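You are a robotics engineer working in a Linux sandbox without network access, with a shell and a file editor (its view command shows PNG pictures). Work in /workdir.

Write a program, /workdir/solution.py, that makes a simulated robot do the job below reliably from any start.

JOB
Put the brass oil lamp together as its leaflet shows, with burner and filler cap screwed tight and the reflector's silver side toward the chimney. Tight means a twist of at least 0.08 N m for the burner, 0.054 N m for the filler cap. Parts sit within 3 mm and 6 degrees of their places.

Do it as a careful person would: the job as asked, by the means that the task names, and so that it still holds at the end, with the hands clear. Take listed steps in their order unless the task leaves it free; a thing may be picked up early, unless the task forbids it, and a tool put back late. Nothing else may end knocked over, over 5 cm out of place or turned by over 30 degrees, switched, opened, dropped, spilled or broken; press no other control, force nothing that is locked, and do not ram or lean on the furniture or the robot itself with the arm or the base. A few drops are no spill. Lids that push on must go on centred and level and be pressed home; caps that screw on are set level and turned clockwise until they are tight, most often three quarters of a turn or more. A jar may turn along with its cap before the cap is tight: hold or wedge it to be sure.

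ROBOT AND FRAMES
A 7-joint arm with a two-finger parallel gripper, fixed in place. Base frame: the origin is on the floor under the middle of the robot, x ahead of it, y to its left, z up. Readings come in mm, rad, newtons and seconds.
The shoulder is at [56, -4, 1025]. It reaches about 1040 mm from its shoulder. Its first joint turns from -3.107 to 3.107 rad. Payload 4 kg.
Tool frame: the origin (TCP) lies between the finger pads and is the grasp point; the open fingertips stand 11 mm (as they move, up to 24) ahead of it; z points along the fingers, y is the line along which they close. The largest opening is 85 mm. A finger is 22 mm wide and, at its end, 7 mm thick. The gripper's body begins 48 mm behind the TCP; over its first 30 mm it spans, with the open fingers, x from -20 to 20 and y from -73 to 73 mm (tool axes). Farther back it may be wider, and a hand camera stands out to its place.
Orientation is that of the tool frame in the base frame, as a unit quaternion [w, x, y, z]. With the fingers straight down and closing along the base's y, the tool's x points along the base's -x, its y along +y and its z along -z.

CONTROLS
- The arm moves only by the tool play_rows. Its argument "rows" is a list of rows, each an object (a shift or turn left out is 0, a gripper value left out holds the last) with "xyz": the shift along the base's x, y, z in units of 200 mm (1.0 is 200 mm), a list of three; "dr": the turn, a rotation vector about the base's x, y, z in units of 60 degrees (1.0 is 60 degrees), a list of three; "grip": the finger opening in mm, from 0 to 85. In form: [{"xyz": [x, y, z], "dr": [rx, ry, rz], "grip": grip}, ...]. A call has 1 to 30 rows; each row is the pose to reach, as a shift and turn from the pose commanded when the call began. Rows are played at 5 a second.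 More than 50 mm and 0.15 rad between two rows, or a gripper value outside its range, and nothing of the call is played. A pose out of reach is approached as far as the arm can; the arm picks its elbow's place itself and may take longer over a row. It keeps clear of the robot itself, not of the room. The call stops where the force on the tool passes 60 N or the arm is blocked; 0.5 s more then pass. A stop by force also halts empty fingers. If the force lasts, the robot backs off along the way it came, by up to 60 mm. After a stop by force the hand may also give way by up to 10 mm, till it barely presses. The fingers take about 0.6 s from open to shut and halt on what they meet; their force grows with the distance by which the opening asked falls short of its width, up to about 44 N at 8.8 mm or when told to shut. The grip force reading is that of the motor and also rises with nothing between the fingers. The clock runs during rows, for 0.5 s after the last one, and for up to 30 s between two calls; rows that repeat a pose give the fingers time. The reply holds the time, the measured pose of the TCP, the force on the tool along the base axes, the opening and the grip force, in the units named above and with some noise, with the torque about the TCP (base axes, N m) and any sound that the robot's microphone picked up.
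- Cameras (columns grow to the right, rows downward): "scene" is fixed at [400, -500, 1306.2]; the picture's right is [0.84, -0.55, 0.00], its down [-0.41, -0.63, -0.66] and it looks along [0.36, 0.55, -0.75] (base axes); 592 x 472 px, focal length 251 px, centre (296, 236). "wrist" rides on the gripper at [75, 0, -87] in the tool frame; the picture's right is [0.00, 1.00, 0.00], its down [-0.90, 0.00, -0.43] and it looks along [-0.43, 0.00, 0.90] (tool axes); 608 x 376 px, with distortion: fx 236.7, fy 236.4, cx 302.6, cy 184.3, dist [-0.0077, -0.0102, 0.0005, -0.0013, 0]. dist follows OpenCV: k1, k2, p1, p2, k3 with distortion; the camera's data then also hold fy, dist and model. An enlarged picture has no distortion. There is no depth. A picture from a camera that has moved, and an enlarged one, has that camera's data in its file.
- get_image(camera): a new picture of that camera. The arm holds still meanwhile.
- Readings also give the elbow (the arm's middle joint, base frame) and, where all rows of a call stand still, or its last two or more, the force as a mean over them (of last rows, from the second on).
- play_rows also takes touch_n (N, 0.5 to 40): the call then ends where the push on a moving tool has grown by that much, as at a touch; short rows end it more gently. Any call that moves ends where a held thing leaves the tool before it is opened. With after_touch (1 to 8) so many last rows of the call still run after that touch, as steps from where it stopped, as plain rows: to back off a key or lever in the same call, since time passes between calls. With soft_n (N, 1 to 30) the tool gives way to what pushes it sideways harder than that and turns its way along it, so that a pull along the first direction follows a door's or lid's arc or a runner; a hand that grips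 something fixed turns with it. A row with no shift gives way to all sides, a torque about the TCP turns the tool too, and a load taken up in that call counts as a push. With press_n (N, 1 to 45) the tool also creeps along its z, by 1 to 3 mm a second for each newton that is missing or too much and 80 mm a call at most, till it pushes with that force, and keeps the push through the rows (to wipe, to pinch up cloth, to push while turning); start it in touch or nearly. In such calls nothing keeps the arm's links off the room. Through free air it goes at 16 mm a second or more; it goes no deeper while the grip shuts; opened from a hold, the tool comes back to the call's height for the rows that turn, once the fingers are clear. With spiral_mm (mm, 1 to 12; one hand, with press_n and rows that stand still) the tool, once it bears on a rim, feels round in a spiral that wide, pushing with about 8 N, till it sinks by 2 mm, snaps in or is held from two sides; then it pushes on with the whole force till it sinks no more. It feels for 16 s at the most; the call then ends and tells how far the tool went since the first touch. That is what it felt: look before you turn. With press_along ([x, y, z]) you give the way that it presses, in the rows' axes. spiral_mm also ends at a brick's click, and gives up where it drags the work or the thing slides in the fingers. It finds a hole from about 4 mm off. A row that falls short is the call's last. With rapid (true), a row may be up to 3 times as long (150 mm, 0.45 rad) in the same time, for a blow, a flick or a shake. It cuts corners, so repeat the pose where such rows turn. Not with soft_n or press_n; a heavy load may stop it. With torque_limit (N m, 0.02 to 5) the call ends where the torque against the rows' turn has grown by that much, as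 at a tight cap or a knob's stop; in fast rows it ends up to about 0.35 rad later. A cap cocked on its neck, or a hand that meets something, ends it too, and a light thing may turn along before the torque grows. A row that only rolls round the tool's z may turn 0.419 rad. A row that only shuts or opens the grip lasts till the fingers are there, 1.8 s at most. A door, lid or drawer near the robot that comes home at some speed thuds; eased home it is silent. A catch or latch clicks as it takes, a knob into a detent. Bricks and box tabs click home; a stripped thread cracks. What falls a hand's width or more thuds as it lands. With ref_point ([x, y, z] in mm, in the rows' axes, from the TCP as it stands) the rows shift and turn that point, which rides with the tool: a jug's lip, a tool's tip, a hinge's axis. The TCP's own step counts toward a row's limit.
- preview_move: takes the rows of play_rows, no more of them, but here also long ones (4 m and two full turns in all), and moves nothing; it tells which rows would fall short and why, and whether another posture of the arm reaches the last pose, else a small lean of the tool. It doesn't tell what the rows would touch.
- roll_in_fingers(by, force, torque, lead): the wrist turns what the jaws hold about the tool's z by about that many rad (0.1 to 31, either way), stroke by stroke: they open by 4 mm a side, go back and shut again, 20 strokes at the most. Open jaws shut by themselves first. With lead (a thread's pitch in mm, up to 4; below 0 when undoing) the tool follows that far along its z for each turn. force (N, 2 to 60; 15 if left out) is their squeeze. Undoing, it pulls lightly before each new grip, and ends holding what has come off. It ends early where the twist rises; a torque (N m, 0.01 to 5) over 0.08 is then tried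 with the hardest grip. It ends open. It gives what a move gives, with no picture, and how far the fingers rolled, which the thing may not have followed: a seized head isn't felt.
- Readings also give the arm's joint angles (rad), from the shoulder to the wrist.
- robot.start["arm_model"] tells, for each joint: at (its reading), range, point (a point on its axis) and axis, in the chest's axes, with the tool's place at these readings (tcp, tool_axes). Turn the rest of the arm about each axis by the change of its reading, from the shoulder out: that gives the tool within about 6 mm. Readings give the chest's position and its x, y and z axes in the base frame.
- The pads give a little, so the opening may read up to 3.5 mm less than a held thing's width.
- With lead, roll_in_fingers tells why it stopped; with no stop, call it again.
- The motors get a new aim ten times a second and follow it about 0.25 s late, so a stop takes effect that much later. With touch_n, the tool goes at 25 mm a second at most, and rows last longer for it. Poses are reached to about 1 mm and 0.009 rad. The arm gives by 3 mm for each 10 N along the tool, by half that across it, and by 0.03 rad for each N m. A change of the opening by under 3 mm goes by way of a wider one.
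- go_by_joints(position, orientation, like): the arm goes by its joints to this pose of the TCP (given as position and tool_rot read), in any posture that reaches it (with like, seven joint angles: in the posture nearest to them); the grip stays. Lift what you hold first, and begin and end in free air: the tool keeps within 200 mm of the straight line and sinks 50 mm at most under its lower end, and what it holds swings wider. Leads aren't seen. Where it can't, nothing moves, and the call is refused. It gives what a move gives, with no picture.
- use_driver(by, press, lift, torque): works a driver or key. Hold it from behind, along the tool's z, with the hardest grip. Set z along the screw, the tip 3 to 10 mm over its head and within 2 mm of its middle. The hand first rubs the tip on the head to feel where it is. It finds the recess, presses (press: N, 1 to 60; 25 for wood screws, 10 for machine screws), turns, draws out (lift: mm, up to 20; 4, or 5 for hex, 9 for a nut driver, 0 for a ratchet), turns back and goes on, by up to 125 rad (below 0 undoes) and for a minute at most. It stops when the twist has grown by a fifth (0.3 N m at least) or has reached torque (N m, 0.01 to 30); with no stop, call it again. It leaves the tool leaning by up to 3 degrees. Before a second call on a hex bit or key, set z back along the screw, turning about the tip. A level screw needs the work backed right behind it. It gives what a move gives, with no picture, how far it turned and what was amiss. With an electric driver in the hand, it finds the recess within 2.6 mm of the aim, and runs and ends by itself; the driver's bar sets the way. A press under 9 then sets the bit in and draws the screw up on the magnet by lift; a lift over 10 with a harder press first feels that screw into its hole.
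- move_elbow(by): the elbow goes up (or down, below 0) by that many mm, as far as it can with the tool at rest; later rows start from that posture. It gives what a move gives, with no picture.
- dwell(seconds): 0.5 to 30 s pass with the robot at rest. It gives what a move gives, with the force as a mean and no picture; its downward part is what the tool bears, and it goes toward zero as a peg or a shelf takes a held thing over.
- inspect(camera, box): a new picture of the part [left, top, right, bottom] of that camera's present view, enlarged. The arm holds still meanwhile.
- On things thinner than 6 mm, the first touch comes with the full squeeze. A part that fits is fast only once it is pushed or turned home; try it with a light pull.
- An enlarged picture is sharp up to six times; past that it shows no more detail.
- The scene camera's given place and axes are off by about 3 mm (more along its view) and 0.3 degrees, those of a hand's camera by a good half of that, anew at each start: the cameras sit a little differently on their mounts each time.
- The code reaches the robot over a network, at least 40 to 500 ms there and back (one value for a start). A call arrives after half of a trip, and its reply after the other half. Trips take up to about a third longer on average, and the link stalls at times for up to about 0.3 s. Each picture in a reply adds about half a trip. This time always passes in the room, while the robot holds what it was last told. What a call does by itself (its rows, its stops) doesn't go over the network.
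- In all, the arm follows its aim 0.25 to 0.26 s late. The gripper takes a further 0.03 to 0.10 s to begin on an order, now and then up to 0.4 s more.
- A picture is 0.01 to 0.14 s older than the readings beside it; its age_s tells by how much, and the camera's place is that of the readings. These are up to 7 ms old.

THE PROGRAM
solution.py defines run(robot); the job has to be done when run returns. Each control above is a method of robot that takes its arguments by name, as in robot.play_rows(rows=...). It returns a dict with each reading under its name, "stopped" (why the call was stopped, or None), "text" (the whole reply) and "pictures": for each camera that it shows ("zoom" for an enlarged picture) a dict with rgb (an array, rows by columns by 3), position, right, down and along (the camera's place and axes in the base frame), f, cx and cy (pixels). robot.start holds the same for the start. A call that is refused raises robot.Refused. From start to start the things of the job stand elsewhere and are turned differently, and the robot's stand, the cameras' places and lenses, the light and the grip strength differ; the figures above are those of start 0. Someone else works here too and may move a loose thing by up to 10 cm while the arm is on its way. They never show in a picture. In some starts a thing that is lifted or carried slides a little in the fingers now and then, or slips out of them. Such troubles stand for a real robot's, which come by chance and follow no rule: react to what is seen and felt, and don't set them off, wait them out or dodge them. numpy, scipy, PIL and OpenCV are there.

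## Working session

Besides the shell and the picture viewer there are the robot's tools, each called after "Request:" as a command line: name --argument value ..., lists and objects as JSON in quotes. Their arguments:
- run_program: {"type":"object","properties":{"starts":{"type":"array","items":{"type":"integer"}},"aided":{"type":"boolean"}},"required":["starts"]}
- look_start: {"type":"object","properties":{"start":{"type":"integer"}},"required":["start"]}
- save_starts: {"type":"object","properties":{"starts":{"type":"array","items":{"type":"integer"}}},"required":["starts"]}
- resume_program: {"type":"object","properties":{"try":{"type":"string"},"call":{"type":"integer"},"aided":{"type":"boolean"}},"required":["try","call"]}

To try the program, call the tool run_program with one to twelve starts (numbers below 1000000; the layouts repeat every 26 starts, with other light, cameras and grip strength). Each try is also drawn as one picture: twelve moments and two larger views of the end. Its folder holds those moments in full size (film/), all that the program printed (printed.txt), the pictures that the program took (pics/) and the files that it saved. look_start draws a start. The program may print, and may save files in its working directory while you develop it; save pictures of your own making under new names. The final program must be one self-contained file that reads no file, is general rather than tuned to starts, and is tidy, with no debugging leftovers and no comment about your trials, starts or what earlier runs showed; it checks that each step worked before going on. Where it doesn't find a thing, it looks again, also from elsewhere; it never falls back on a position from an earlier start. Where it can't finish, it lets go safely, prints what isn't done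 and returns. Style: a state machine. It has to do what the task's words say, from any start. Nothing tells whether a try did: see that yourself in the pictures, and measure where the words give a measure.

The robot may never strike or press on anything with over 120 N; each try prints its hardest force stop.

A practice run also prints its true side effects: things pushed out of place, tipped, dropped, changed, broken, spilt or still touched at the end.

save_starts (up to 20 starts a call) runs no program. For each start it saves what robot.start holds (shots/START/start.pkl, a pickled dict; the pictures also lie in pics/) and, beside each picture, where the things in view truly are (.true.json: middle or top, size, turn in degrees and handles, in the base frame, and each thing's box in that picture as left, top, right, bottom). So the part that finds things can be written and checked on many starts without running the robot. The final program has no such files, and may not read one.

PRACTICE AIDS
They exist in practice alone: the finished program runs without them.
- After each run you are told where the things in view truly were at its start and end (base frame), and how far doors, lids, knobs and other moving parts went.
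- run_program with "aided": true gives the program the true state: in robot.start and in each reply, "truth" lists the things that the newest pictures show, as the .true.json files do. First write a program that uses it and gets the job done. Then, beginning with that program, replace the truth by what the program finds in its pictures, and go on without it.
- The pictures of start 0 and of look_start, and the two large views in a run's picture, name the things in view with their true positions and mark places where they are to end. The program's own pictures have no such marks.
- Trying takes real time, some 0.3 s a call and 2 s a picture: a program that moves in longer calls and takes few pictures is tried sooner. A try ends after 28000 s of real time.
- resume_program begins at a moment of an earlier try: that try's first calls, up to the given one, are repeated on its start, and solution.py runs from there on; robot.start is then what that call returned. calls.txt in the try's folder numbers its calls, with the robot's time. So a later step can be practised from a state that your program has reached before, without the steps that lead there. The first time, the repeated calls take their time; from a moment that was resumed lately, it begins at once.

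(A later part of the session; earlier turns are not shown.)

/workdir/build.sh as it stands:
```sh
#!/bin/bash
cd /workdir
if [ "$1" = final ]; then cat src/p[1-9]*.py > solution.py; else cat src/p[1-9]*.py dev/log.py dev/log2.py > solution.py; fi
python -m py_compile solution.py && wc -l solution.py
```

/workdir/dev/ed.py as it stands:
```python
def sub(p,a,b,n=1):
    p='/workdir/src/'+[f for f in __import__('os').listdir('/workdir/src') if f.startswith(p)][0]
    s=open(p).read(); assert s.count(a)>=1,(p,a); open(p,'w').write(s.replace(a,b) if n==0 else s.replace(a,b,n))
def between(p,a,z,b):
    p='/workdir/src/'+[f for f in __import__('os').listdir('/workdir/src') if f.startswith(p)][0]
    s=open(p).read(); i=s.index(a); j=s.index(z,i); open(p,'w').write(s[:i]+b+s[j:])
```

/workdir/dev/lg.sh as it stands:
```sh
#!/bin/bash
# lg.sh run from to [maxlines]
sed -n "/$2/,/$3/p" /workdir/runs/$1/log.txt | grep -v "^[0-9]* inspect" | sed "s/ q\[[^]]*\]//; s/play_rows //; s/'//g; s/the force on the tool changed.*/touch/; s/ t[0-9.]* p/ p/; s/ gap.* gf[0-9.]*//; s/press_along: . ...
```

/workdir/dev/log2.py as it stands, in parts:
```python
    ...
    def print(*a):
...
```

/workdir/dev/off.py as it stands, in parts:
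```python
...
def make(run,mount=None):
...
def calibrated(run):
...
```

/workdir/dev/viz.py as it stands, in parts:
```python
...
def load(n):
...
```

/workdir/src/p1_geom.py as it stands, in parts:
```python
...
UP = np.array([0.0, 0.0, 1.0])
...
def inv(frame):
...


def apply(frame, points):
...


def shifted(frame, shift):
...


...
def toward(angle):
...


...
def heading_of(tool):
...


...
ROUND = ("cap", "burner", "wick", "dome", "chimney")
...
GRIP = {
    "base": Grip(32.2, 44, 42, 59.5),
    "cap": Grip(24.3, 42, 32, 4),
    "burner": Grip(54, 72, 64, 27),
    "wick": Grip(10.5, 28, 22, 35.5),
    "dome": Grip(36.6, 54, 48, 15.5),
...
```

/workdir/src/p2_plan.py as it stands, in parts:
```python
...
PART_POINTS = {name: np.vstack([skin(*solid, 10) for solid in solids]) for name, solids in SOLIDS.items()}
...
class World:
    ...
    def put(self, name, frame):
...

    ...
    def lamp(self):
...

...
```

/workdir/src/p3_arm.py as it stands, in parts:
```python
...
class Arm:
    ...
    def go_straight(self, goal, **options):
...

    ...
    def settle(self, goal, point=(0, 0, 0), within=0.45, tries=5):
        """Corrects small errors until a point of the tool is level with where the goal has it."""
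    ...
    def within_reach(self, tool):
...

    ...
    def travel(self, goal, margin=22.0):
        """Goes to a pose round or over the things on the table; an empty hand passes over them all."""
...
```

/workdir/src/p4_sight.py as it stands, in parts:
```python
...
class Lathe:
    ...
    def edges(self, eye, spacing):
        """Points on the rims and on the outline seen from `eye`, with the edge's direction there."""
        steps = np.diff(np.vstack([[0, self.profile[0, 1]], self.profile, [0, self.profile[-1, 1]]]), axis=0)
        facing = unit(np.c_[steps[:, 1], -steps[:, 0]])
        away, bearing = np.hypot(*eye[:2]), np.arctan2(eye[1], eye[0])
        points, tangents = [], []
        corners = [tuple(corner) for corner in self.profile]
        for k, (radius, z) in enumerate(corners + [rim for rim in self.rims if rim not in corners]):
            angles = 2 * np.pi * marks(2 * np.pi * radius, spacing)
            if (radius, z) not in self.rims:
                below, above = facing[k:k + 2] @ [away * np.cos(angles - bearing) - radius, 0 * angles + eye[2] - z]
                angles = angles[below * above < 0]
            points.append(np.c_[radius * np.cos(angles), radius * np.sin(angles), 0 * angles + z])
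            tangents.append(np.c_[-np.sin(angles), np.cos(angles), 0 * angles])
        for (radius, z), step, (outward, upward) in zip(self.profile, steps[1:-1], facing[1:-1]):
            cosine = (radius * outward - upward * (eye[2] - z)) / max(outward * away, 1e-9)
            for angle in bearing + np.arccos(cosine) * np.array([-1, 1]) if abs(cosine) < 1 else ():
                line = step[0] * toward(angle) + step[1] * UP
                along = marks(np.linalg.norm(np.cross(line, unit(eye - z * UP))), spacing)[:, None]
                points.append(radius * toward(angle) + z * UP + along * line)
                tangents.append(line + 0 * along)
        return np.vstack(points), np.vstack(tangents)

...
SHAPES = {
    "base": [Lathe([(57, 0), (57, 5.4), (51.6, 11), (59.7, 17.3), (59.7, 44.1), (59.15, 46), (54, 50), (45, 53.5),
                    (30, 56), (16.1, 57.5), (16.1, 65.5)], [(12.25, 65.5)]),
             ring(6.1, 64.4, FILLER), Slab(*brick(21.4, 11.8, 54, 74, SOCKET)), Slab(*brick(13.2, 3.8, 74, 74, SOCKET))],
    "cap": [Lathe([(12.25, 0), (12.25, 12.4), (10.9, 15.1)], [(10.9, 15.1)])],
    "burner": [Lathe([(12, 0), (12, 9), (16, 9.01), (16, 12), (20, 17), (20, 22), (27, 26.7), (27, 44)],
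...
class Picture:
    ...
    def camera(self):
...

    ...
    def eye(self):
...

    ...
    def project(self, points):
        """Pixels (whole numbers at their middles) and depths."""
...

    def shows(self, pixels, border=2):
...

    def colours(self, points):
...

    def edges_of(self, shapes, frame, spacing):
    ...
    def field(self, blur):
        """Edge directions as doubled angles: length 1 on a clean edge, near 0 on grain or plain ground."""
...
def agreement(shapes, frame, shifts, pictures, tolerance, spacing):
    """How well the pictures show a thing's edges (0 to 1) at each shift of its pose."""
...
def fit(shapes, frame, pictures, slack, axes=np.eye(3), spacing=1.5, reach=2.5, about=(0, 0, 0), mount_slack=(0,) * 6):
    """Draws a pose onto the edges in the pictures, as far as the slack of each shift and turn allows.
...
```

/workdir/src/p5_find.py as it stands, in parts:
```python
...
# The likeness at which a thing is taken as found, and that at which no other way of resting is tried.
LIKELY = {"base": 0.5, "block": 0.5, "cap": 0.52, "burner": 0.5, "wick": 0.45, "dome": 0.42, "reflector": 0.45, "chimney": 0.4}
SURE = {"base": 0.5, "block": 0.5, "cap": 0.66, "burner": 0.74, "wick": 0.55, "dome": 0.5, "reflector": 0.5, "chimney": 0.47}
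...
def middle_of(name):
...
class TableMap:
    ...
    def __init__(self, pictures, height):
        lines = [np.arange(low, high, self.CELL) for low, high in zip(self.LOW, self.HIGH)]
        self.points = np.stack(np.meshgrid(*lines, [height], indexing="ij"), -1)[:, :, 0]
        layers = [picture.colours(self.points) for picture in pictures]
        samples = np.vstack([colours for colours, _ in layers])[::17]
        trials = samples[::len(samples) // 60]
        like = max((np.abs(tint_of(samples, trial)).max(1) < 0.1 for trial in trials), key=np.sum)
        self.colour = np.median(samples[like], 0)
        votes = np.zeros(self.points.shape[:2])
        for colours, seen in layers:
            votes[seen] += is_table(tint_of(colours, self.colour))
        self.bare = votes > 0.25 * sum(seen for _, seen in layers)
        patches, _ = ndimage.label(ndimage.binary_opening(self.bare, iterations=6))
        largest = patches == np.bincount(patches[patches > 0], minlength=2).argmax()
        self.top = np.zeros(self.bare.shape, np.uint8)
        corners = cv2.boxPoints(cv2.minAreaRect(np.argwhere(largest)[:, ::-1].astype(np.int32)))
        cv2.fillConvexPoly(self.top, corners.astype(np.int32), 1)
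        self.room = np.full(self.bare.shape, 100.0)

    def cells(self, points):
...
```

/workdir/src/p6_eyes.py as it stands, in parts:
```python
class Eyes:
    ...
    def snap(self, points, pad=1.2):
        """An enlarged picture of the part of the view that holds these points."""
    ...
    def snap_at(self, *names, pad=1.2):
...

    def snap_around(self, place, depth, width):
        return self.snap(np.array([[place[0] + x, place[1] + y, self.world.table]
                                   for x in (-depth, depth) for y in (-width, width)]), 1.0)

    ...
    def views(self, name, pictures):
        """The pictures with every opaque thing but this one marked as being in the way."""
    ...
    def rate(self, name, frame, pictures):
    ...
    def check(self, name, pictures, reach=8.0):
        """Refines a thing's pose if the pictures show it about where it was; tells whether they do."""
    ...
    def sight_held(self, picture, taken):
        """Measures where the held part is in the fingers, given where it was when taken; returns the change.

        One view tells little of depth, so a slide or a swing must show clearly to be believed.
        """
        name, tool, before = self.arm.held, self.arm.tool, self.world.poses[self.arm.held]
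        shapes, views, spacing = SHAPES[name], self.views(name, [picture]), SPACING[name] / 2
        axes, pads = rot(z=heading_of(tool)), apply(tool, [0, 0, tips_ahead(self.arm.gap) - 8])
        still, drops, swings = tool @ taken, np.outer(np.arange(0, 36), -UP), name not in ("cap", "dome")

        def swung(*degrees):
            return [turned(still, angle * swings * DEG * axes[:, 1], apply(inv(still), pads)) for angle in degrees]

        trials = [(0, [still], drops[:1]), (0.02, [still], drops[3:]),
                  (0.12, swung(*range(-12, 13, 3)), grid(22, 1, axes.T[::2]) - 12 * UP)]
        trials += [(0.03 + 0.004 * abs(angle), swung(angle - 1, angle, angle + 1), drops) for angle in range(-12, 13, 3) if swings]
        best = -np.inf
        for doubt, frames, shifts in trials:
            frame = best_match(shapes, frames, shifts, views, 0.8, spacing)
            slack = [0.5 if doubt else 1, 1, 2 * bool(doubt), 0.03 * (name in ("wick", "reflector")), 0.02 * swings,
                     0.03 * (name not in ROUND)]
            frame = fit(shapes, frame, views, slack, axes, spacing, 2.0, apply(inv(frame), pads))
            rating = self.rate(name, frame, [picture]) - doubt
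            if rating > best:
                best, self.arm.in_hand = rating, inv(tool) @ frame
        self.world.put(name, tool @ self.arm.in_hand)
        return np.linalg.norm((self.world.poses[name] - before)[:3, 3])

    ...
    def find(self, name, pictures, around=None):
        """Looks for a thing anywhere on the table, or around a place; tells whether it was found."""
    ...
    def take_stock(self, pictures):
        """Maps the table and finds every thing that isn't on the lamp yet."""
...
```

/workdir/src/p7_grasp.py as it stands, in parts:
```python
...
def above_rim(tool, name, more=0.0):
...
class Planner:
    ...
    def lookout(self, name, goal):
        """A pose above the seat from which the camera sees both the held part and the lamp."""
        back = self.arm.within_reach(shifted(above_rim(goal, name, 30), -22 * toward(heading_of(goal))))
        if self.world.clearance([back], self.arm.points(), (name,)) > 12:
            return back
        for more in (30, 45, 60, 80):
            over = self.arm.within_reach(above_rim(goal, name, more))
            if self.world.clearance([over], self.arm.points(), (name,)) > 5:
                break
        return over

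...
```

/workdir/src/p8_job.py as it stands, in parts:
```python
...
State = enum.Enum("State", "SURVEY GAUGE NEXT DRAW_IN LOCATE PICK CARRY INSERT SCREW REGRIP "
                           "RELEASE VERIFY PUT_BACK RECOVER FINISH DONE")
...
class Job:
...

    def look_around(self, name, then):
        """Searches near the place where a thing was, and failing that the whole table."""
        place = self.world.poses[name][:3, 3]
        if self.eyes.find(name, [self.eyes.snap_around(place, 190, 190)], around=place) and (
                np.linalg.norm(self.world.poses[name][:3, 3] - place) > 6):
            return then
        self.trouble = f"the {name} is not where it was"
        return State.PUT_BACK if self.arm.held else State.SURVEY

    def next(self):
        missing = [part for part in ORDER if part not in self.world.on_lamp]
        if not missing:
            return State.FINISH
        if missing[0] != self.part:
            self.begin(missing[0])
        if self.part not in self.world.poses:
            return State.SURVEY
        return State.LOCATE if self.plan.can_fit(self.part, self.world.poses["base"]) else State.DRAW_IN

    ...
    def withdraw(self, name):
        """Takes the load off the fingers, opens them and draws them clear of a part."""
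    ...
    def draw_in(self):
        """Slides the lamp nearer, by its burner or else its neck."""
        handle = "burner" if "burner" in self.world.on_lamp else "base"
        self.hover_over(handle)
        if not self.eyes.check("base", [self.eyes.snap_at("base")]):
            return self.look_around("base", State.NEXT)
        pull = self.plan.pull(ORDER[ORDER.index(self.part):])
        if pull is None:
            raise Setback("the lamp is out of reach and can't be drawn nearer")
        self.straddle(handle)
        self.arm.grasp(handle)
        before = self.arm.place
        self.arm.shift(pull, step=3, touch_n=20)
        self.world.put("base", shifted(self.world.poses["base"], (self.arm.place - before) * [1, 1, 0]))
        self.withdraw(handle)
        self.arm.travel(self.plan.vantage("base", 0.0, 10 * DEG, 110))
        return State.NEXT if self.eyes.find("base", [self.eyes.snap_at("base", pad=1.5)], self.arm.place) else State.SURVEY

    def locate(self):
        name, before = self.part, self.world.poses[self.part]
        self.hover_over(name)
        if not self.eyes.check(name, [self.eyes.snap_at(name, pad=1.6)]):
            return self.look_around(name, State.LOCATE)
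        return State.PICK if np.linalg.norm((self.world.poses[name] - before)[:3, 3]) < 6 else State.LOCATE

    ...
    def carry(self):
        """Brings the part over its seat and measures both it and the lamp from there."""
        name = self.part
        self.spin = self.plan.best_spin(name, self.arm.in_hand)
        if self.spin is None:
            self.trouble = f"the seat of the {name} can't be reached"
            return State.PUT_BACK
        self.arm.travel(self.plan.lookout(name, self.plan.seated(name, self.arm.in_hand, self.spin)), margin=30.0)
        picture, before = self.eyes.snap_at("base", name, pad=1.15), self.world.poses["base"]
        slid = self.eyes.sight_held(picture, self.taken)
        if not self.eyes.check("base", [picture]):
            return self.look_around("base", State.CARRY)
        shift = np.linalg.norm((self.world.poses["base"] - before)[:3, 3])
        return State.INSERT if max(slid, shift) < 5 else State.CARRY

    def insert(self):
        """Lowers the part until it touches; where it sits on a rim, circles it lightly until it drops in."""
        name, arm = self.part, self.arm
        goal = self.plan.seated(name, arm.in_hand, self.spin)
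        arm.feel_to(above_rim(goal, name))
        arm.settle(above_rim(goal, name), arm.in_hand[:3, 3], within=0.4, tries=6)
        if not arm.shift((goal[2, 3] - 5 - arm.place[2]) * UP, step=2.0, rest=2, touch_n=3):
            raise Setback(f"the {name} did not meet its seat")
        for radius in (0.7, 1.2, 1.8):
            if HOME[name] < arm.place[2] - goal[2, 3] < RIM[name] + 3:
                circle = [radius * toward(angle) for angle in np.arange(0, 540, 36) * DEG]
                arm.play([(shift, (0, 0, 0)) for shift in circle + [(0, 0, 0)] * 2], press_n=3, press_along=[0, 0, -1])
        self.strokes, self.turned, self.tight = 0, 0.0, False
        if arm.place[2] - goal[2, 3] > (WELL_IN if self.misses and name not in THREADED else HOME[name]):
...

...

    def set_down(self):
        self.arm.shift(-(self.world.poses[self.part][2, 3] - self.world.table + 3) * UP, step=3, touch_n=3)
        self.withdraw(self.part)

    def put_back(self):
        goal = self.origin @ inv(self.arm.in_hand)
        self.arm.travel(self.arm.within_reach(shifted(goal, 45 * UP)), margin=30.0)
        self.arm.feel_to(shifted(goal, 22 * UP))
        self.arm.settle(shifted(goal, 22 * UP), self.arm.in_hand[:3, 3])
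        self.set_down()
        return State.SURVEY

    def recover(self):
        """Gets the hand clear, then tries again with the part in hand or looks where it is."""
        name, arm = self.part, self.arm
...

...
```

```bash
cd /workdir && python - <<'E'
import sys; sys.path.insert(0,'dev')
from ed import *
sub('p6','''            slack = [0.5 if doubt else 1, 1, 2 * bool(doubt), 0.03 * (name in ("wick", "reflector")), 0.02 * swings,
                     0.03 * (name not in ROUND)]
            frame = fit(shapes, frame, views, slack, axes, spacing, 2.0, apply(inv(frame), pads))
''','''            slack = [1, 1, 2 * bool(doubt), rock, 0.02 * swings, 0.03 * (name not in ROUND)]
            for reach in (3.0, 2.0):
                frame = fit(shapes, frame, views, slack, axes, spacing, reach, apply(inv(frame), pads))
''')
sub('p6','''        still, drops, swings = tool @ taken, np.outer(np.arange(0, 36), -UP), name not in ("cap", "dome")
''','''        still, drops = tool @ taken, np.outer(np.arange(0, 36), -UP)
        swings, rock = name not in ("cap", "dome"), 0.03 * (name in ("wick", "reflector", "chimney"))
''')
E
python dev/d7.py cap,dome,reflector,chimney runs/021_start13 runs/021_start7 runs/021_start2 runs/021_start9 runs/019_start5
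```

```text
021_start13   47 cap       0.60 d[ 0.6 -0.2  0. ] err[ 0.2 -0.   2. ] tilt 0.3/0 0.3s
021_start13  267 dome      0.69 d[ 0.4  0.1 -0. ] err[-0.9 -0.7  0.3] tilt 0.2/0 0.3s
021_start13  293 reflector 0.75 d[-1.6 -0.3 -0. ] err[-0.9  0.4 -0.8] tilt 1.2/0 1.8s
021_start13  319 chimney   0.53 d[-0.4 -3.9 21.9] err[ 1.   0.8 -0.2] tilt 1.9/1 1.1s
021_start13  324 chimney   0.53 d[-0.4 -3.7 21.9] err[ 0.7 -0.1  0. ] tilt 1.9/1 1.2s
021_start7    47 cap       0.48 d[-0.5 -0.2 -0. ] err[0.5 0.3 0.2] tilt 0.2/0 0.3s
021_start7   298 dome      0.64 d[ 1.8 -0.1 -0. ] err[-0.1  0.1 -0. ] tilt 0.2/0 0.4s
021_start7   324 reflector 0.69 d[-2.3 -0.6  6. ] err[-0.5 -0.3 -2.3] tilt 0.3/1 1.9s
021_start7   338 reflector 0.72 d[-2.3 -0.7  5.6] err[-0.2  0.2 -2. ] tilt 0.4/1 1.8s
021_start7   363 chimney   0.61 d[ 1.2 -0.1  0. ] err[ 0.7  0.7 -0.3] tilt 0.5/0 1.2s
021_start7   376 chimney   0.61 d[2.4 0.  0. ] err[ 1.2  0.  -0. ] tilt 1.4/1 1.3s
021_start2    47 cap       0.52 d[0.1 0.2 1.2] err[-0.2 -0.7  0.3] tilt 0.2/1 0.3s
021_start2    51 cap       0.53 d[0.2 0.3 1.1] err[-0.4 -0.1  0. ] tilt 0.6/0 0.3s
021_start2   234 dome      0.66 d[ 0.1  0.2 -0. ] err[-0.  -0.4 -0.2] tilt 0.3/0 0.4s
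021_start2   299 reflector 0.77 d[-1.1  0.   0. ] err[ 0.1 -0.2 -0.1] tilt 0.4/0 2.0s
021_start2   326 chimney   0.63 d[ 1.9 -0.1 -0. ] err[ 0.3 -0.3  0.2] tilt 0.7/0 1.3s
021_start9    50 cap       0.50 d[-0.3 -0.  -0. ] err[ 0.4 -0.  -0.4] tilt 0.2/0 0.3s
021_start9    53 cap       0.50 d[-0.3  0.  -0. ] err[-0.  -0.2 -0.1] tilt 0.3/0 0.3s
021_start9   252 dome      0.68 d[ 1.8  0.1 -0. ] err[-0.3  0.1 -0.5] tilt 0.1/0 0.3s
021_start9   314 reflector 0.76 d[-0.7 -0.1  0. ] err[-0.1  0.1 -0.4] tilt 0.6/0 1.9s
021_start9   338 chimney   0.65 d[ 1.5  1.4 -0. ] err[ 0.9  0.3 -0. ] tilt 1.2/1 1.2s
019_start5    45 cap       0.65 d[-0.6  0.3 -0. ] err[-0.5 -0.8 -0. ] tilt 0.3/1 0.2s
019_start5   231 dome      0.64 d[1.7 0.3 0. ] err[-0.  -0.8 -0.3] tilt 0.0/0 0.4s
019_start5   262 reflector 0.77 d[-1.5 -0.2  1.3] err[-1.  -0.4 -2. ] tilt 0.9/1 1.9s
019_start5   266 reflector 0.73 d[-0.8 -0.4  0. ] err[-0.7 -0.5 -0.6] tilt 0.9/1 1.9s
019_start5   334 chimney   0.57 d[ 1.7  0.3 -0. ] err[ 0.8 -0.4  0.2] tilt 0.6/0 1.3s
```

```bash
cd /workdir && python - <<'E'
import sys; sys.path.insert(0,'dev')
from ed import *
sub('p7','''        """A pose above the seat from which the camera sees both the held part and the lamp."""
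        back = self.arm.within_reach(shifted(above_rim(goal, name, 30), -22 * toward(heading_of(goal))))
''','''        """A pose above the seat from which the camera sees the held part beside the lamp."""
        back = shifted(above_rim(goal, name, 30), -(24 + 0.38 * GRIP[name].tips) * toward(heading_of(goal)))
        back = self.arm.within_reach(back)
''')
between('p8','        picture, before = self.eyes.snap_at("base", name','    def insert(','''        slid, before = self.eyes.sight_held(self.eyes.snap_held(), self.taken), self.world.poses["base"]
        if not self.eyes.check("base", [self.eyes.snap_at("base")]):
            return self.look_around("base", State.CARRY)
        shift = (self.world.poses["base"] - before)[:3, 3]
        if np.linalg.norm(shift) < 2:
            self.world.put("base", shifted(self.world.poses["base"], -shift / 2))
        return State.INSERT if max(slid, np.linalg.norm(shift)) < 6 else State.CARRY

''')
sub('p6','''    def snap_around(''','''    def snap_held(self):
        """A picture of the held part, with room for it to have slid."""
        points = apply(self.world.poses[self.arm.held], PART_POINTS[self.arm.held])
        return self.snap(np.vstack([points, points - 25 * UP]), 1.25)

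    def snap_around(''')
sub('p8','for radius in (0.7, 1.2, 1.8):','for radius in np.array([0.7, 1.2, 1.8]) * (1 + GRIP[name].tips / 100):')
between('p8','    def set_down(','    def recover(','''    def set_down(self):
        self.arm.shift(-(self.world.poses[self.part][2, 3] - self.world.table + 30) * UP, step=3, touch_n=3)
        self.withdraw(self.part)

    def put_back(self):
        """Sets the held part down where it was taken."""
        above = shifted(self.origin @ inv(self.arm.in_hand), 26 * UP)
        self.arm.travel(self.arm.within_reach(shifted(above, 35 * UP)), margin=30.0)
        if not self.arm.go_straight(above, step=3, touch_n=3):
            self.arm.settle(above, self.arm.in_hand[:3, 3])
        self.set_down()
        return State.SURVEY

''')
E
grep -m12 "## find" runs/021_start13/log.txt; dev/lg.sh 021_start13 "STATE LOCATE burner" "STATE SURVEY" 12
cat > dev/d11.py <<'E'
from off import *
run=sys.argv[1]
fs,w,arm,e,pl=make(run); sv=[P(f,e.mount) for f in fs[:8]]; e.take_stock(sv)
m=w.map; im=np.zeros(m.bare.shape+(3,)); n=np.zeros(m.bare.shape)
for p in sv:
    c,s=p.colours(m.points); im[s]+=c; n[s]+=1
im=np.clip(im/np.maximum(n,1)[...,None]*1.3,0,255).astype(np.uint8); b=np.dstack([m.bare*200,m.top*200,(m.room<2)*255]).astype(np.uint8)
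for k,F in w.poses.items():
    print(k,F[:3,3].round(),round(e.rate(k,F,sv),2)); c=m.cells(apply(F,PART_POINTS[k])); b[c]=255
cat([cv2.resize(i[::-1,::-1],None,fx=2.5,fy=2.5) for i in (im,b)],'/tmp/a.png',2)
E
python dev/d11.py runs/021_start13
python - <<'E'
import json,glob,collections,numpy as np
D=collections.defaultdict(list)
for f in glob.glob('/workdir/shots/*/pics/*scene.true.json'):
    t=json.load(open(f)); t=t if isinstance(t,list) else t.get('things',t)
    for o in t:
        if 'centre' in o: D[o['name']].append(o['centre'])
for k,v in D.items(): v=np.array(v); print(k,len(v),v.min(0),v.max(0),np.hypot(v[:,0]-56,v[:,1]).max().round())
E
```

```text
## find base True 0.81 [583.2 -42.2 740. ] yaw -12 tilt 0 vs truth [ 1.2 -0.2  0. ]
## find block True 0.81 [651.8 105.2 740. ] yaw 104 tilt 0 vs truth [ 1.8 -0.8  0. ]
## find reflector True 0.81 [709.1 119.6 744.9] yaw -75 tilt 1 vs truth [ 1.5 -1.4  0.3]
## find burner True 0.52 [ 871.3 -132.1  740. ] yaw -0 tilt 0 vs truth [ 311.3 -297.1    2.5]
## find wick True 0.80 [655.6 106.7 743.8] yaw -76 tilt 1 vs truth [ 0.9 -0.4  0.3]
## find chimney True 0.66 [ 736.1 -158.   740. ] yaw -0 tilt 0 vs truth [ 1.1 -1.   0.5]
## find dome True 0.73 [701.  -64.3 740. ] yaw -0 tilt 0 vs truth [ 2.  -1.3  0. ]
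## find cap True 0.89 [ 570.2 -162.1  740. ] yaw -0 tilt 0 vs truth [ 2.2 -0.1  0.5]
## find burner False
## find base True 0.80 [582.1 -42.7 739.7] yaw -11 tilt 0 vs truth [ 0.1  0.3 -0.3]
## find block True 0.83 [649.7 106.3 739.7] yaw 105 tilt 0 vs truth [-0.3  0.3 -0.3]
## find reflector True 0.82 [707.  121.2 744.8] yaw -75 tilt 1 vs truth [-0.6  0.4  0.3]
## STATE LOCATE burner 
96 {n: 2, g: 72.0, d: [0.0, 0.0, 0.0]} p[540.6, -47.1, 860.4] F[-0.5, -0.3, 0.2] Tz0.0 
97 {n: 7, g: 72.0, d: [0.0, 0.0, 94.3]} p[541.5, -48.0, 954.4] F[0.2, -0.4, -0.3] Tz0.04 
98 {n: 23, g: 72.0, d: [278.3, -62.0, 0.3]} p[818.2, -108.8, 955.4] F[0.9, -0.2, 0.0] Tz0.03 
99 {n: 5, g: 72.0, d: [39.5, -9.7, -0.7]} p[857.8, -120.2, 953.6] F[-0.6, -0.3, -0.1] Tz0.0 
100 {n: 7, g: 72.0, d: [-0.1, 1.7, -102.1]} p[857.6, -116.1, 851.3] F[-0.6, 0.7, 0.4] Tz0.01 
## check burner False 0.09 [ 871.3 -132.1  739.7] d [0. 0. 0.] yaw -0.0 tilt 0.0 vs truth [ 311.3 -297.1    2.2]
## find burner False
## SEARCHED burner False [ 871. -132.  740.] [ 871. -132.  740.]
## TROUBLE LOCATE the burner is not where it was -> SURVEY
## grasp [315.  32.]
## STATE SURVEY burner the burner is not where it was
base [581. -42. 740.] 0.8
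block [650. 105. 740.] 0.82
reflector [707. 119. 745.] 0.79
burner [562. 145. 750.] 0.52
wick [654. 106. 744.] 0.79
chimney [ 735. -158.  740.] 0.7
dome [699. -65. 740.] 0.71
cap [ 568. -162.  740.] 0.88
lamp base 26 [ 517. -223.  777.] [745. 105. 777.] 695.0
round wick 26 [502. -44. 767.] [680. 211. 767.] 653.0
flame dome 26 [ 428. -472.  757.] [731.  77. 757.] 726.0
round reflector 26 [552. -56. 803.] [724. 217. 803.] 689.0
glass chimney 26 [ 445. -439.  822.] [754. -27. 822.] 768.0
filler cap 25 [ 478. -393.  747.] [755.  34. 747.] 740.0
burner 26 [ 418. -228.  760.] [782. 175. 775.] 743.0
painted rose tin 5 [ 640. -395.  751.] [ 740. -295.  751.] 766.0
brown mailer left inner wall 5 [ 530. -494.  741.] [ 630. -394.  741.] 726.0
brown mailer left wall top 4 [ 530. -520.  741.] [ 580. -420.  741.] 738.0
brown mailer left front ear 3 [ 461. -555.  741.] [ 511. -455.  741.] 718.0
lamp parts block 20 [506. -42. 751.] [655. 210. 751.] 612.0
oil lamp leaflet 2 [ 845. -168.  873.] [935. -11. 873.] 895.0
brown mailer left outer wall 2 [ 530. -498.  741.] [ 580. -448.  741.] 689.0
brown mailer front wall 2 [ 460. -600.  741.] [ 510. -550.  741.] 723.0
brown mailer left back ear 2 [ 599. -505.  741.] [ 649. -456.  741.] 748.0
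brown mailer 2 [ 530. -600.  741.] [ 580. -550.  741.] 765.0
brown mailer left lid wing 1 [ 720. -466.  741.] [ 720. -466.  741.] 811.0
```

View /tmp/a.png

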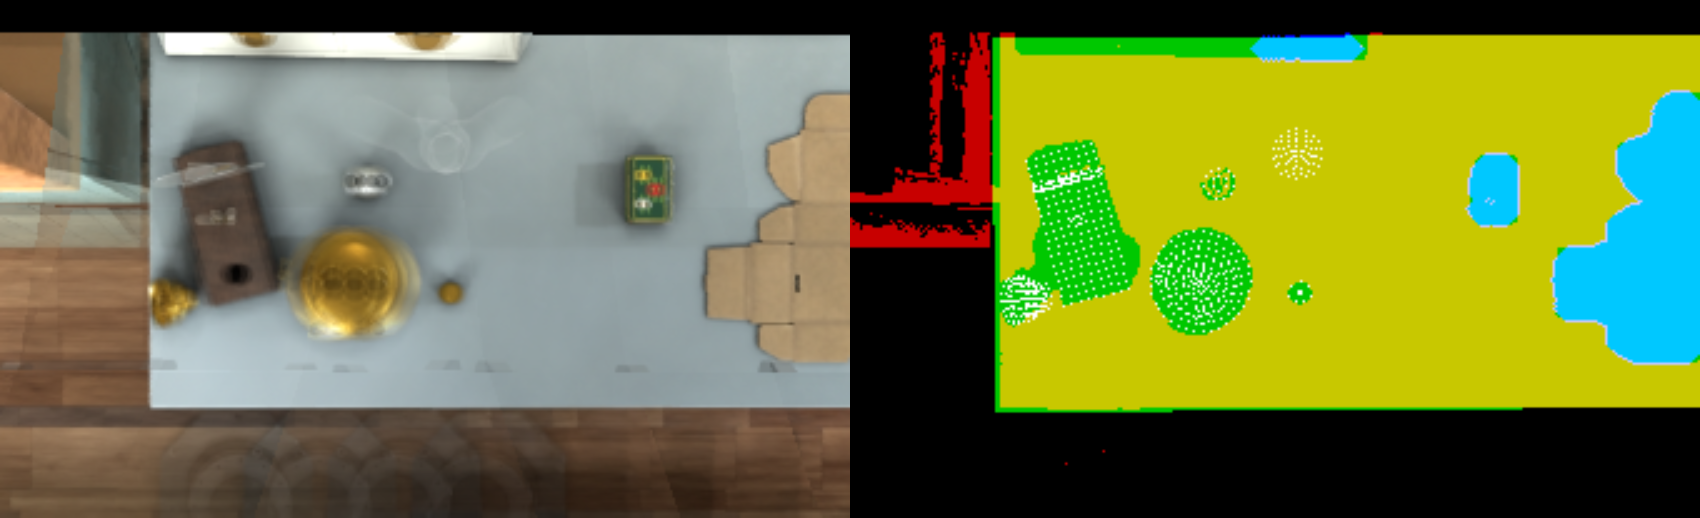

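```bash
cd /workdir && cat > dev/d12.py <<'E'
from off import *
ims=[]
for run in ('runs/021_start13','runs/021_start7'):
    fs,w,arm,e,pl=calibrated(run); sv=[P(f,e.mount) for f in fs[:8]]; e.take_stock(sv); F=w.poses['burner']; print(F[:3,3],e.rate('burner',F,sv),agreement(SHAPES['burner'],F,np.zeros((1,3)),e.views('burner',sv),.6,1.25))
    ps=[p for p in sv if p.shows(p.project(F[:3,3])[0],25)][:2]+[P(f,e.mount) for f in fs if f['tag'] in('LOCATE burner','PICK burner') and f['truth']['burner']['tilt']>30 and abs(f['tcp'][0]-F[0,3])<100][:2]
    for p in ps:
        v=e.views('burner',[p])[0]
        pts,n=v.edges_of(SHAPES['burner'],F,2); q,d=p.project(pts); a=n@p.camera[:3,:3]; fl=p.field(.6*p.f/p.project(F[:3,3])[1]); k=p.shows(q); q=q[k]; a=a[k]
        s=(fl[np.round(q[:,1]).astype(int),np.round(q[:,0]).astype(int)]*np.exp(-2j*np.arctan2(a[:,1],a[:,0]))).real
        S=340/np.ptp(q,axis=0).max(); im=cv2.resize(np.clip(p.d['rgb']*1.3,0,255).astype(np.uint8),None,fx=S,fy=S,interpolation=cv2.INTER_CUBIC)
        for u,k in zip((q+.5)*S-.5,s): cv2.circle(im,(int(u[0]),int(u[1])),2,(0,200,0) if k>.5 else (0,160,255) if k>.15 else (255,0,0),-1)
        lo=np.maximum(q.min(0)*S-30,0).astype(int); hi=(q.max(0)*S+30).astype(int); ims.append(im[lo[1]:hi[1],lo[0]:hi[0]]); print(round(e.rate('burner',F,[p]),2))
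cat(ims,'/tmp/a.png',4)
E
python dev/d12.py
```

```text
[562.46 146.33 749.96] 0.5683414064970704 [0.57]
0.58
0.39
0.85
0.82
[543.69  69.27 751.64] 0.67173313659174 [0.67]
0.39
0.64
0.66
0.66
```

View /tmp/a.png

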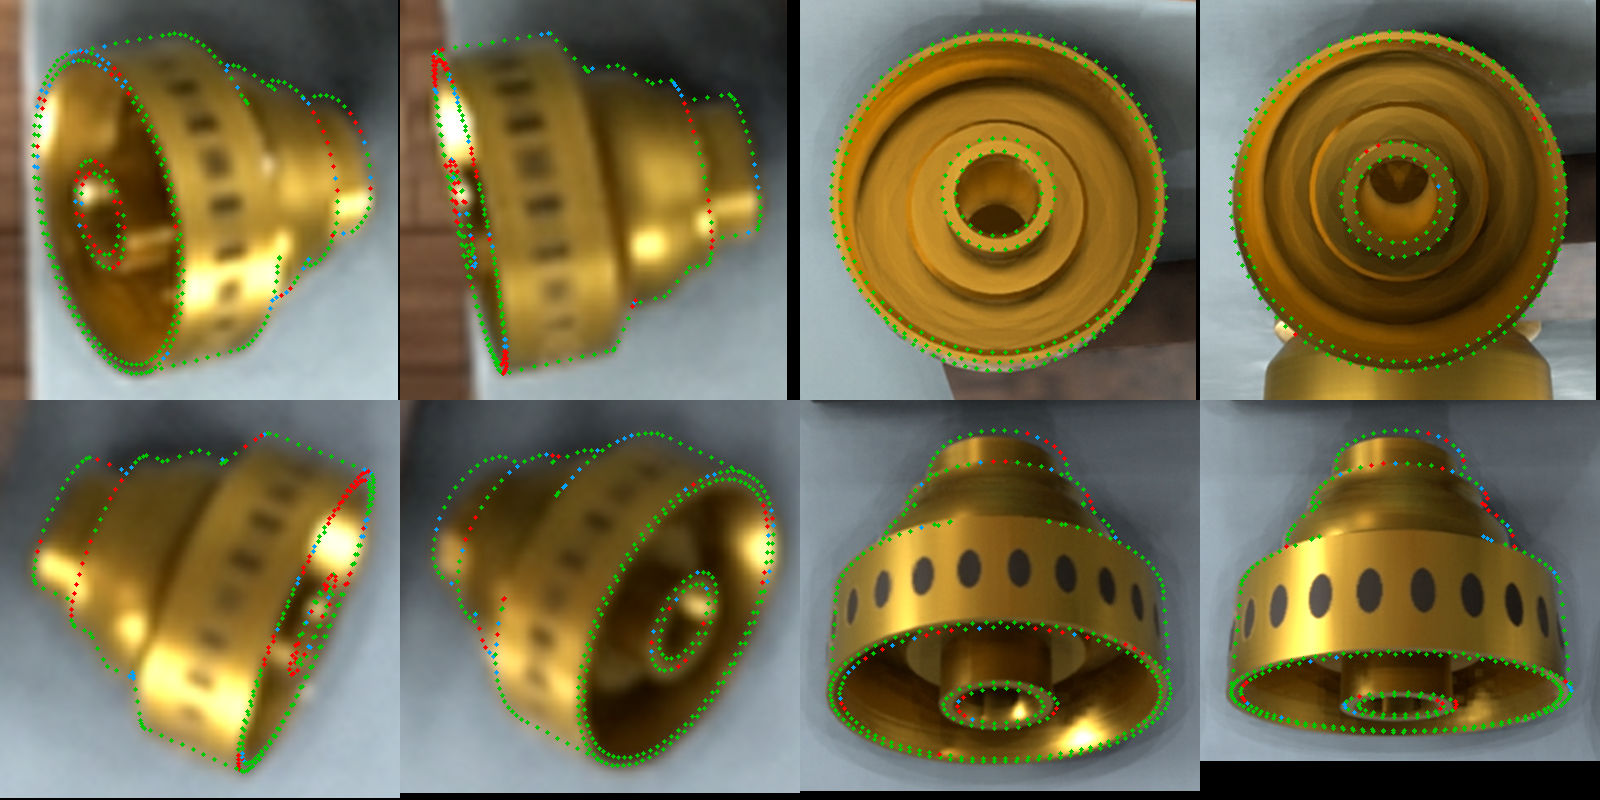

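```bash
cd /workdir && python - <<'E'
import sys; sys.path.insert(0,'dev')
from ed import *
sub('p4','''            if (radius, z) not in self.rims:
                below''','''            angles = angles[np.abs(np.sin(angles - bearing)) * away < 0.93 * np.hypot(away, eye[2] - z)]
            if (radius, z) not in self.rims:
                below''')
sub('p5','''        self.room = np.full(self.bare.shape, 100.0)
''','''        before_leaflet = np.maximum.accumulate(largest[::-1], axis=0)[::-1]
        self.top &= ndimage.grey_closing(before_leaflet, size=(1, 45))
        self.room = np.full(self.bare.shape, 100.0)
''')
sub('p5','"cap": 0.52, "burner": 0.5,','"cap": 0.52, "burner": 0.46,')
E
cat > dev/d13.py <<'E'
from off import *
ims=[]
for run in sys.argv[1:]:
    fs,w,arm,e,pl=make(run); sv=[P(f,e.mount) for f in fs[:8]]; t=time.time(); e.take_stock(sv); T=fs[8]['truth']; m=w.map
    print(run[5:],*[f"{k[:4]} {e.rate(k,F,sv):.2f}"+('' if k in T and np.linalg.norm(apply(F,middle_of(k))[:2]-T[k]['centre'][:2])<7 else '!') for k,F in w.poses.items()],len(w.poses),round(time.time()-t))
    b=np.dstack([m.bare*200,m.top*200,(m.room<2)*255]).astype(np.uint8)
    for k,F in w.poses.items(): b[m.cells(apply(F,PART_POINTS[k]))]=255
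    ims.append(b[::-1,::-1])
cat(ims,'/tmp/a.png',4)
E
python dev/d13.py runs/021_start* runs/019_start5 runs/017_start{3,4,6,8,11}
```

```text
021_start0 base 0.79 bloc 0.78 refl 0.78 burn 0.85 wick 0.74 chim 0.65 dome 0.53 cap 0.66 8 25
021_start10 base 0.80 bloc 0.88 refl 0.86 burn 0.85 wick 0.81 chim 0.61 dome 0.68 cap 0.87 8 26
021_start13 base 0.80 bloc 0.82 refl 0.84 burn 0.56 wick 0.79 chim 0.70 dome 0.71 cap 0.88 8 34
021_start2 base 0.77 bloc 0.87 refl 0.83 burn 0.93 wick 0.79 chim 0.68 dome 0.68 cap 0.83 8 27
021_start7 base 0.80 bloc 0.85 refl 0.75 burn 0.69 wick 0.79 chim 0.62 dome 0.69 cap 0.89 8 34
021_start9 base 0.78 bloc 0.89 refl 0.81 burn 0.93 wick 0.78 chim 0.64 dome 0.72 cap 0.92 8 26
019_start5 base 0.80 bloc 0.84 refl 0.79 burn 0.91 wick 0.79 chim 0.73 dome 0.68 cap 0.90 8 28
017_start3 base 0.61 burn 0.72 chim 0.49 cap 0.69 4 74
017_start4 base 0.61 bloc 0.60 refl 0.47 burn 0.65 wick 0.58 chim 0.51 dome 0.55! 7 57
017_start6 base 0.62 bloc 0.65 refl 0.58 burn 0.69 wick 0.51 chim 0.63 dome 0.53 cap 0.65 8 54
017_start8 base 0.61 burn 0.65 chim 0.67 dome 0.53 cap 0.69 5 42
017_start11 base 0.61 bloc 0.63! burn 0.55 chim 0.81 dome 0.56! 5 74
```

View /tmp/a.png

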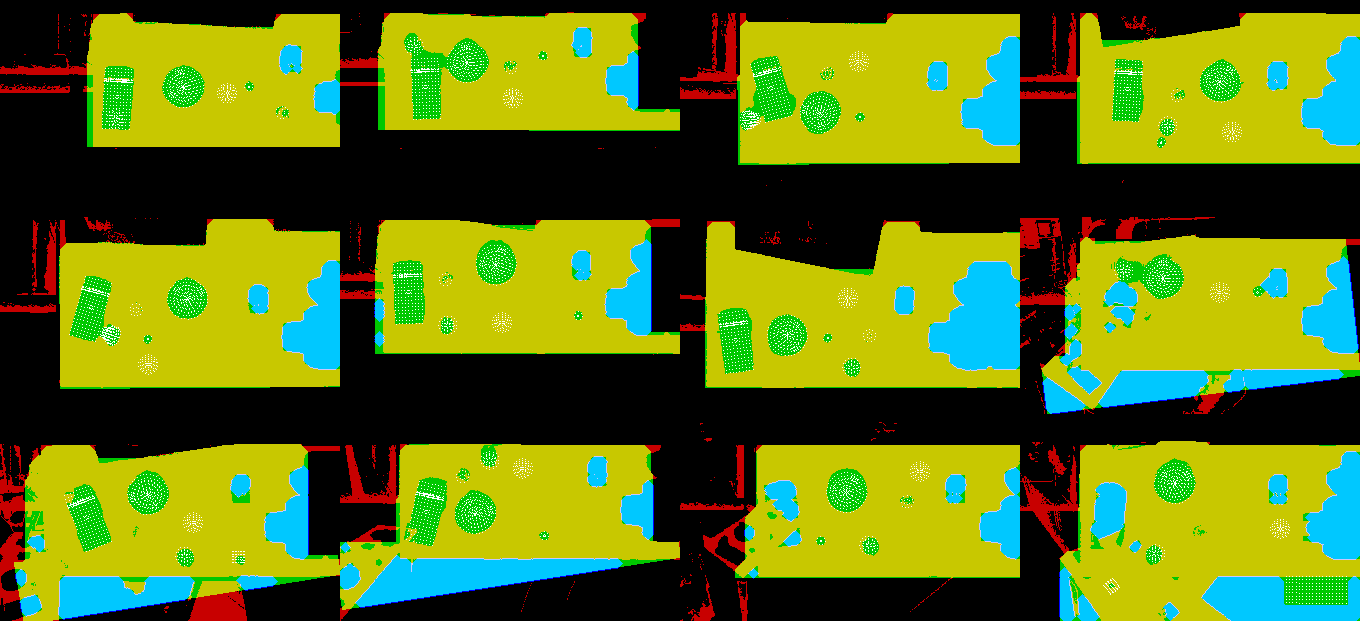

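```bash
cd /workdir && dev/lg.sh 021_start9 "STATE LOCATE dome" "STATE PICK dome" 50 | grep -v "^[0-9]* {" ; cat runs/021_start9/printed.txt | head -20
```

```text
## STATE LOCATE dome 
## check dome True 0.69 [700.3  62.  740.8] d [-1.1 -0.8  0. ] yaw -0.0 tilt 0.0 vs truth [ 0.3 -0.   0.8]
## grasp [15.  0.]
## STATE PICK dome 
## STATE LOCATE dome the dome moved as the hand came down
## check dome False 0.05 [700.3  62.  740.8] d [0. 0. 0.] yaw -0.0 tilt 0.0 vs truth [ 56.3 -30.    0.8]
## find dome True 0.58 [662.8  89.2 759.4] yaw 174 tilt 90 vs truth [ 1.9 -1.   2.5]
## SEARCHED dome True [700.  62. 741.] [663.  89. 759.]
## grasp [15.  0.]
## STATE LOCATE dome the dome moved as the hand came down
## RECOVER dome there is no way to grasp the dome
## STATE RECOVER dome there is no way to grasp the dome
## STATE SURVEY dome there is no way to grasp the dome
221 go_by_joints {position: [600.0728199522392, 160.0, 1117.3597751220423], orientation: [np.float64(1.4491318391935026e-17), np.float64(0.9914448613738104), np.float64(-
## find base True 0.73 [747.  -88.4 740.8] yaw -115 tilt 0 vs truth [ 1.  -0.4  0.8]
## find block True 0.87 [659.  173.4 740.8] yaw 92 tilt 0 vs truth [-0.  -0.6  0.8]
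## find reflector True 0.79 [718.4 175.7 745.8] yaw -87 tilt 1 vs truth [ 0.7 -0.4  1.3]
## find chimney True 0.58 [ 572.2 -108.3  740.8] yaw -0 tilt 0 vs truth [ 0.2 -0.3  1.3]
## find dome True 0.74 [643.6  91.4 740.8] yaw -0 tilt 0 vs truth [-0.4 -0.6  0.8]
## cpu 22
## STATE NEXT dome there is no way to grasp the dome
## STATE LOCATE dome there is no way to grasp the dome
## check dome True 0.72 [643.8  92.  740.8] d [0.2 0.6 0. ] yaw -0.0 tilt 0.0 vs truth [-0.2 -0.   0.8]
## grasp [75.  0.]
## STATE PICK dome there is no way to grasp the dome
RECOVER cap the cap can't be made out in the fingers
TROUBLE PICK the dome moved as the hand came down -> LOCATE
SEARCHED dome True [700.  62. 741.] [663.  89. 759.]
RECOVER dome there is no way to grasp the dome
DRAWN [699. -83. 741.]
The lamp is assembled.
real 993 s, cpu 89 calls 357
```

```bash
cd /workdir && python - <<'E'
import sys; sys.path.insert(0,'dev')
from ed import *
between('p8','    def look_around(','    def next(','''    def search_for(self, name):
        """The next state when a thing is not where it was."""
        self.trouble = f"the {name} is not where it was"
        if not self.arm.held:
            return State.SURVEY
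        place = self.world.poses[name][:3, 3]
        found = self.eyes.find(name, [self.eyes.snap_around(place, 190, 190)], around=place)
        return State.CARRY if found else State.PUT_BACK

''')
sub('p8','return self.look_around("base", State.NEXT)','return self.search_for("base")')
sub('p8','return self.look_around(name, State.LOCATE)','return self.search_for(name)')
sub('p8','return self.look_around("base", State.CARRY)','return self.search_for("base")')
E
./build.sh
```

```text
1712 solution.py
```

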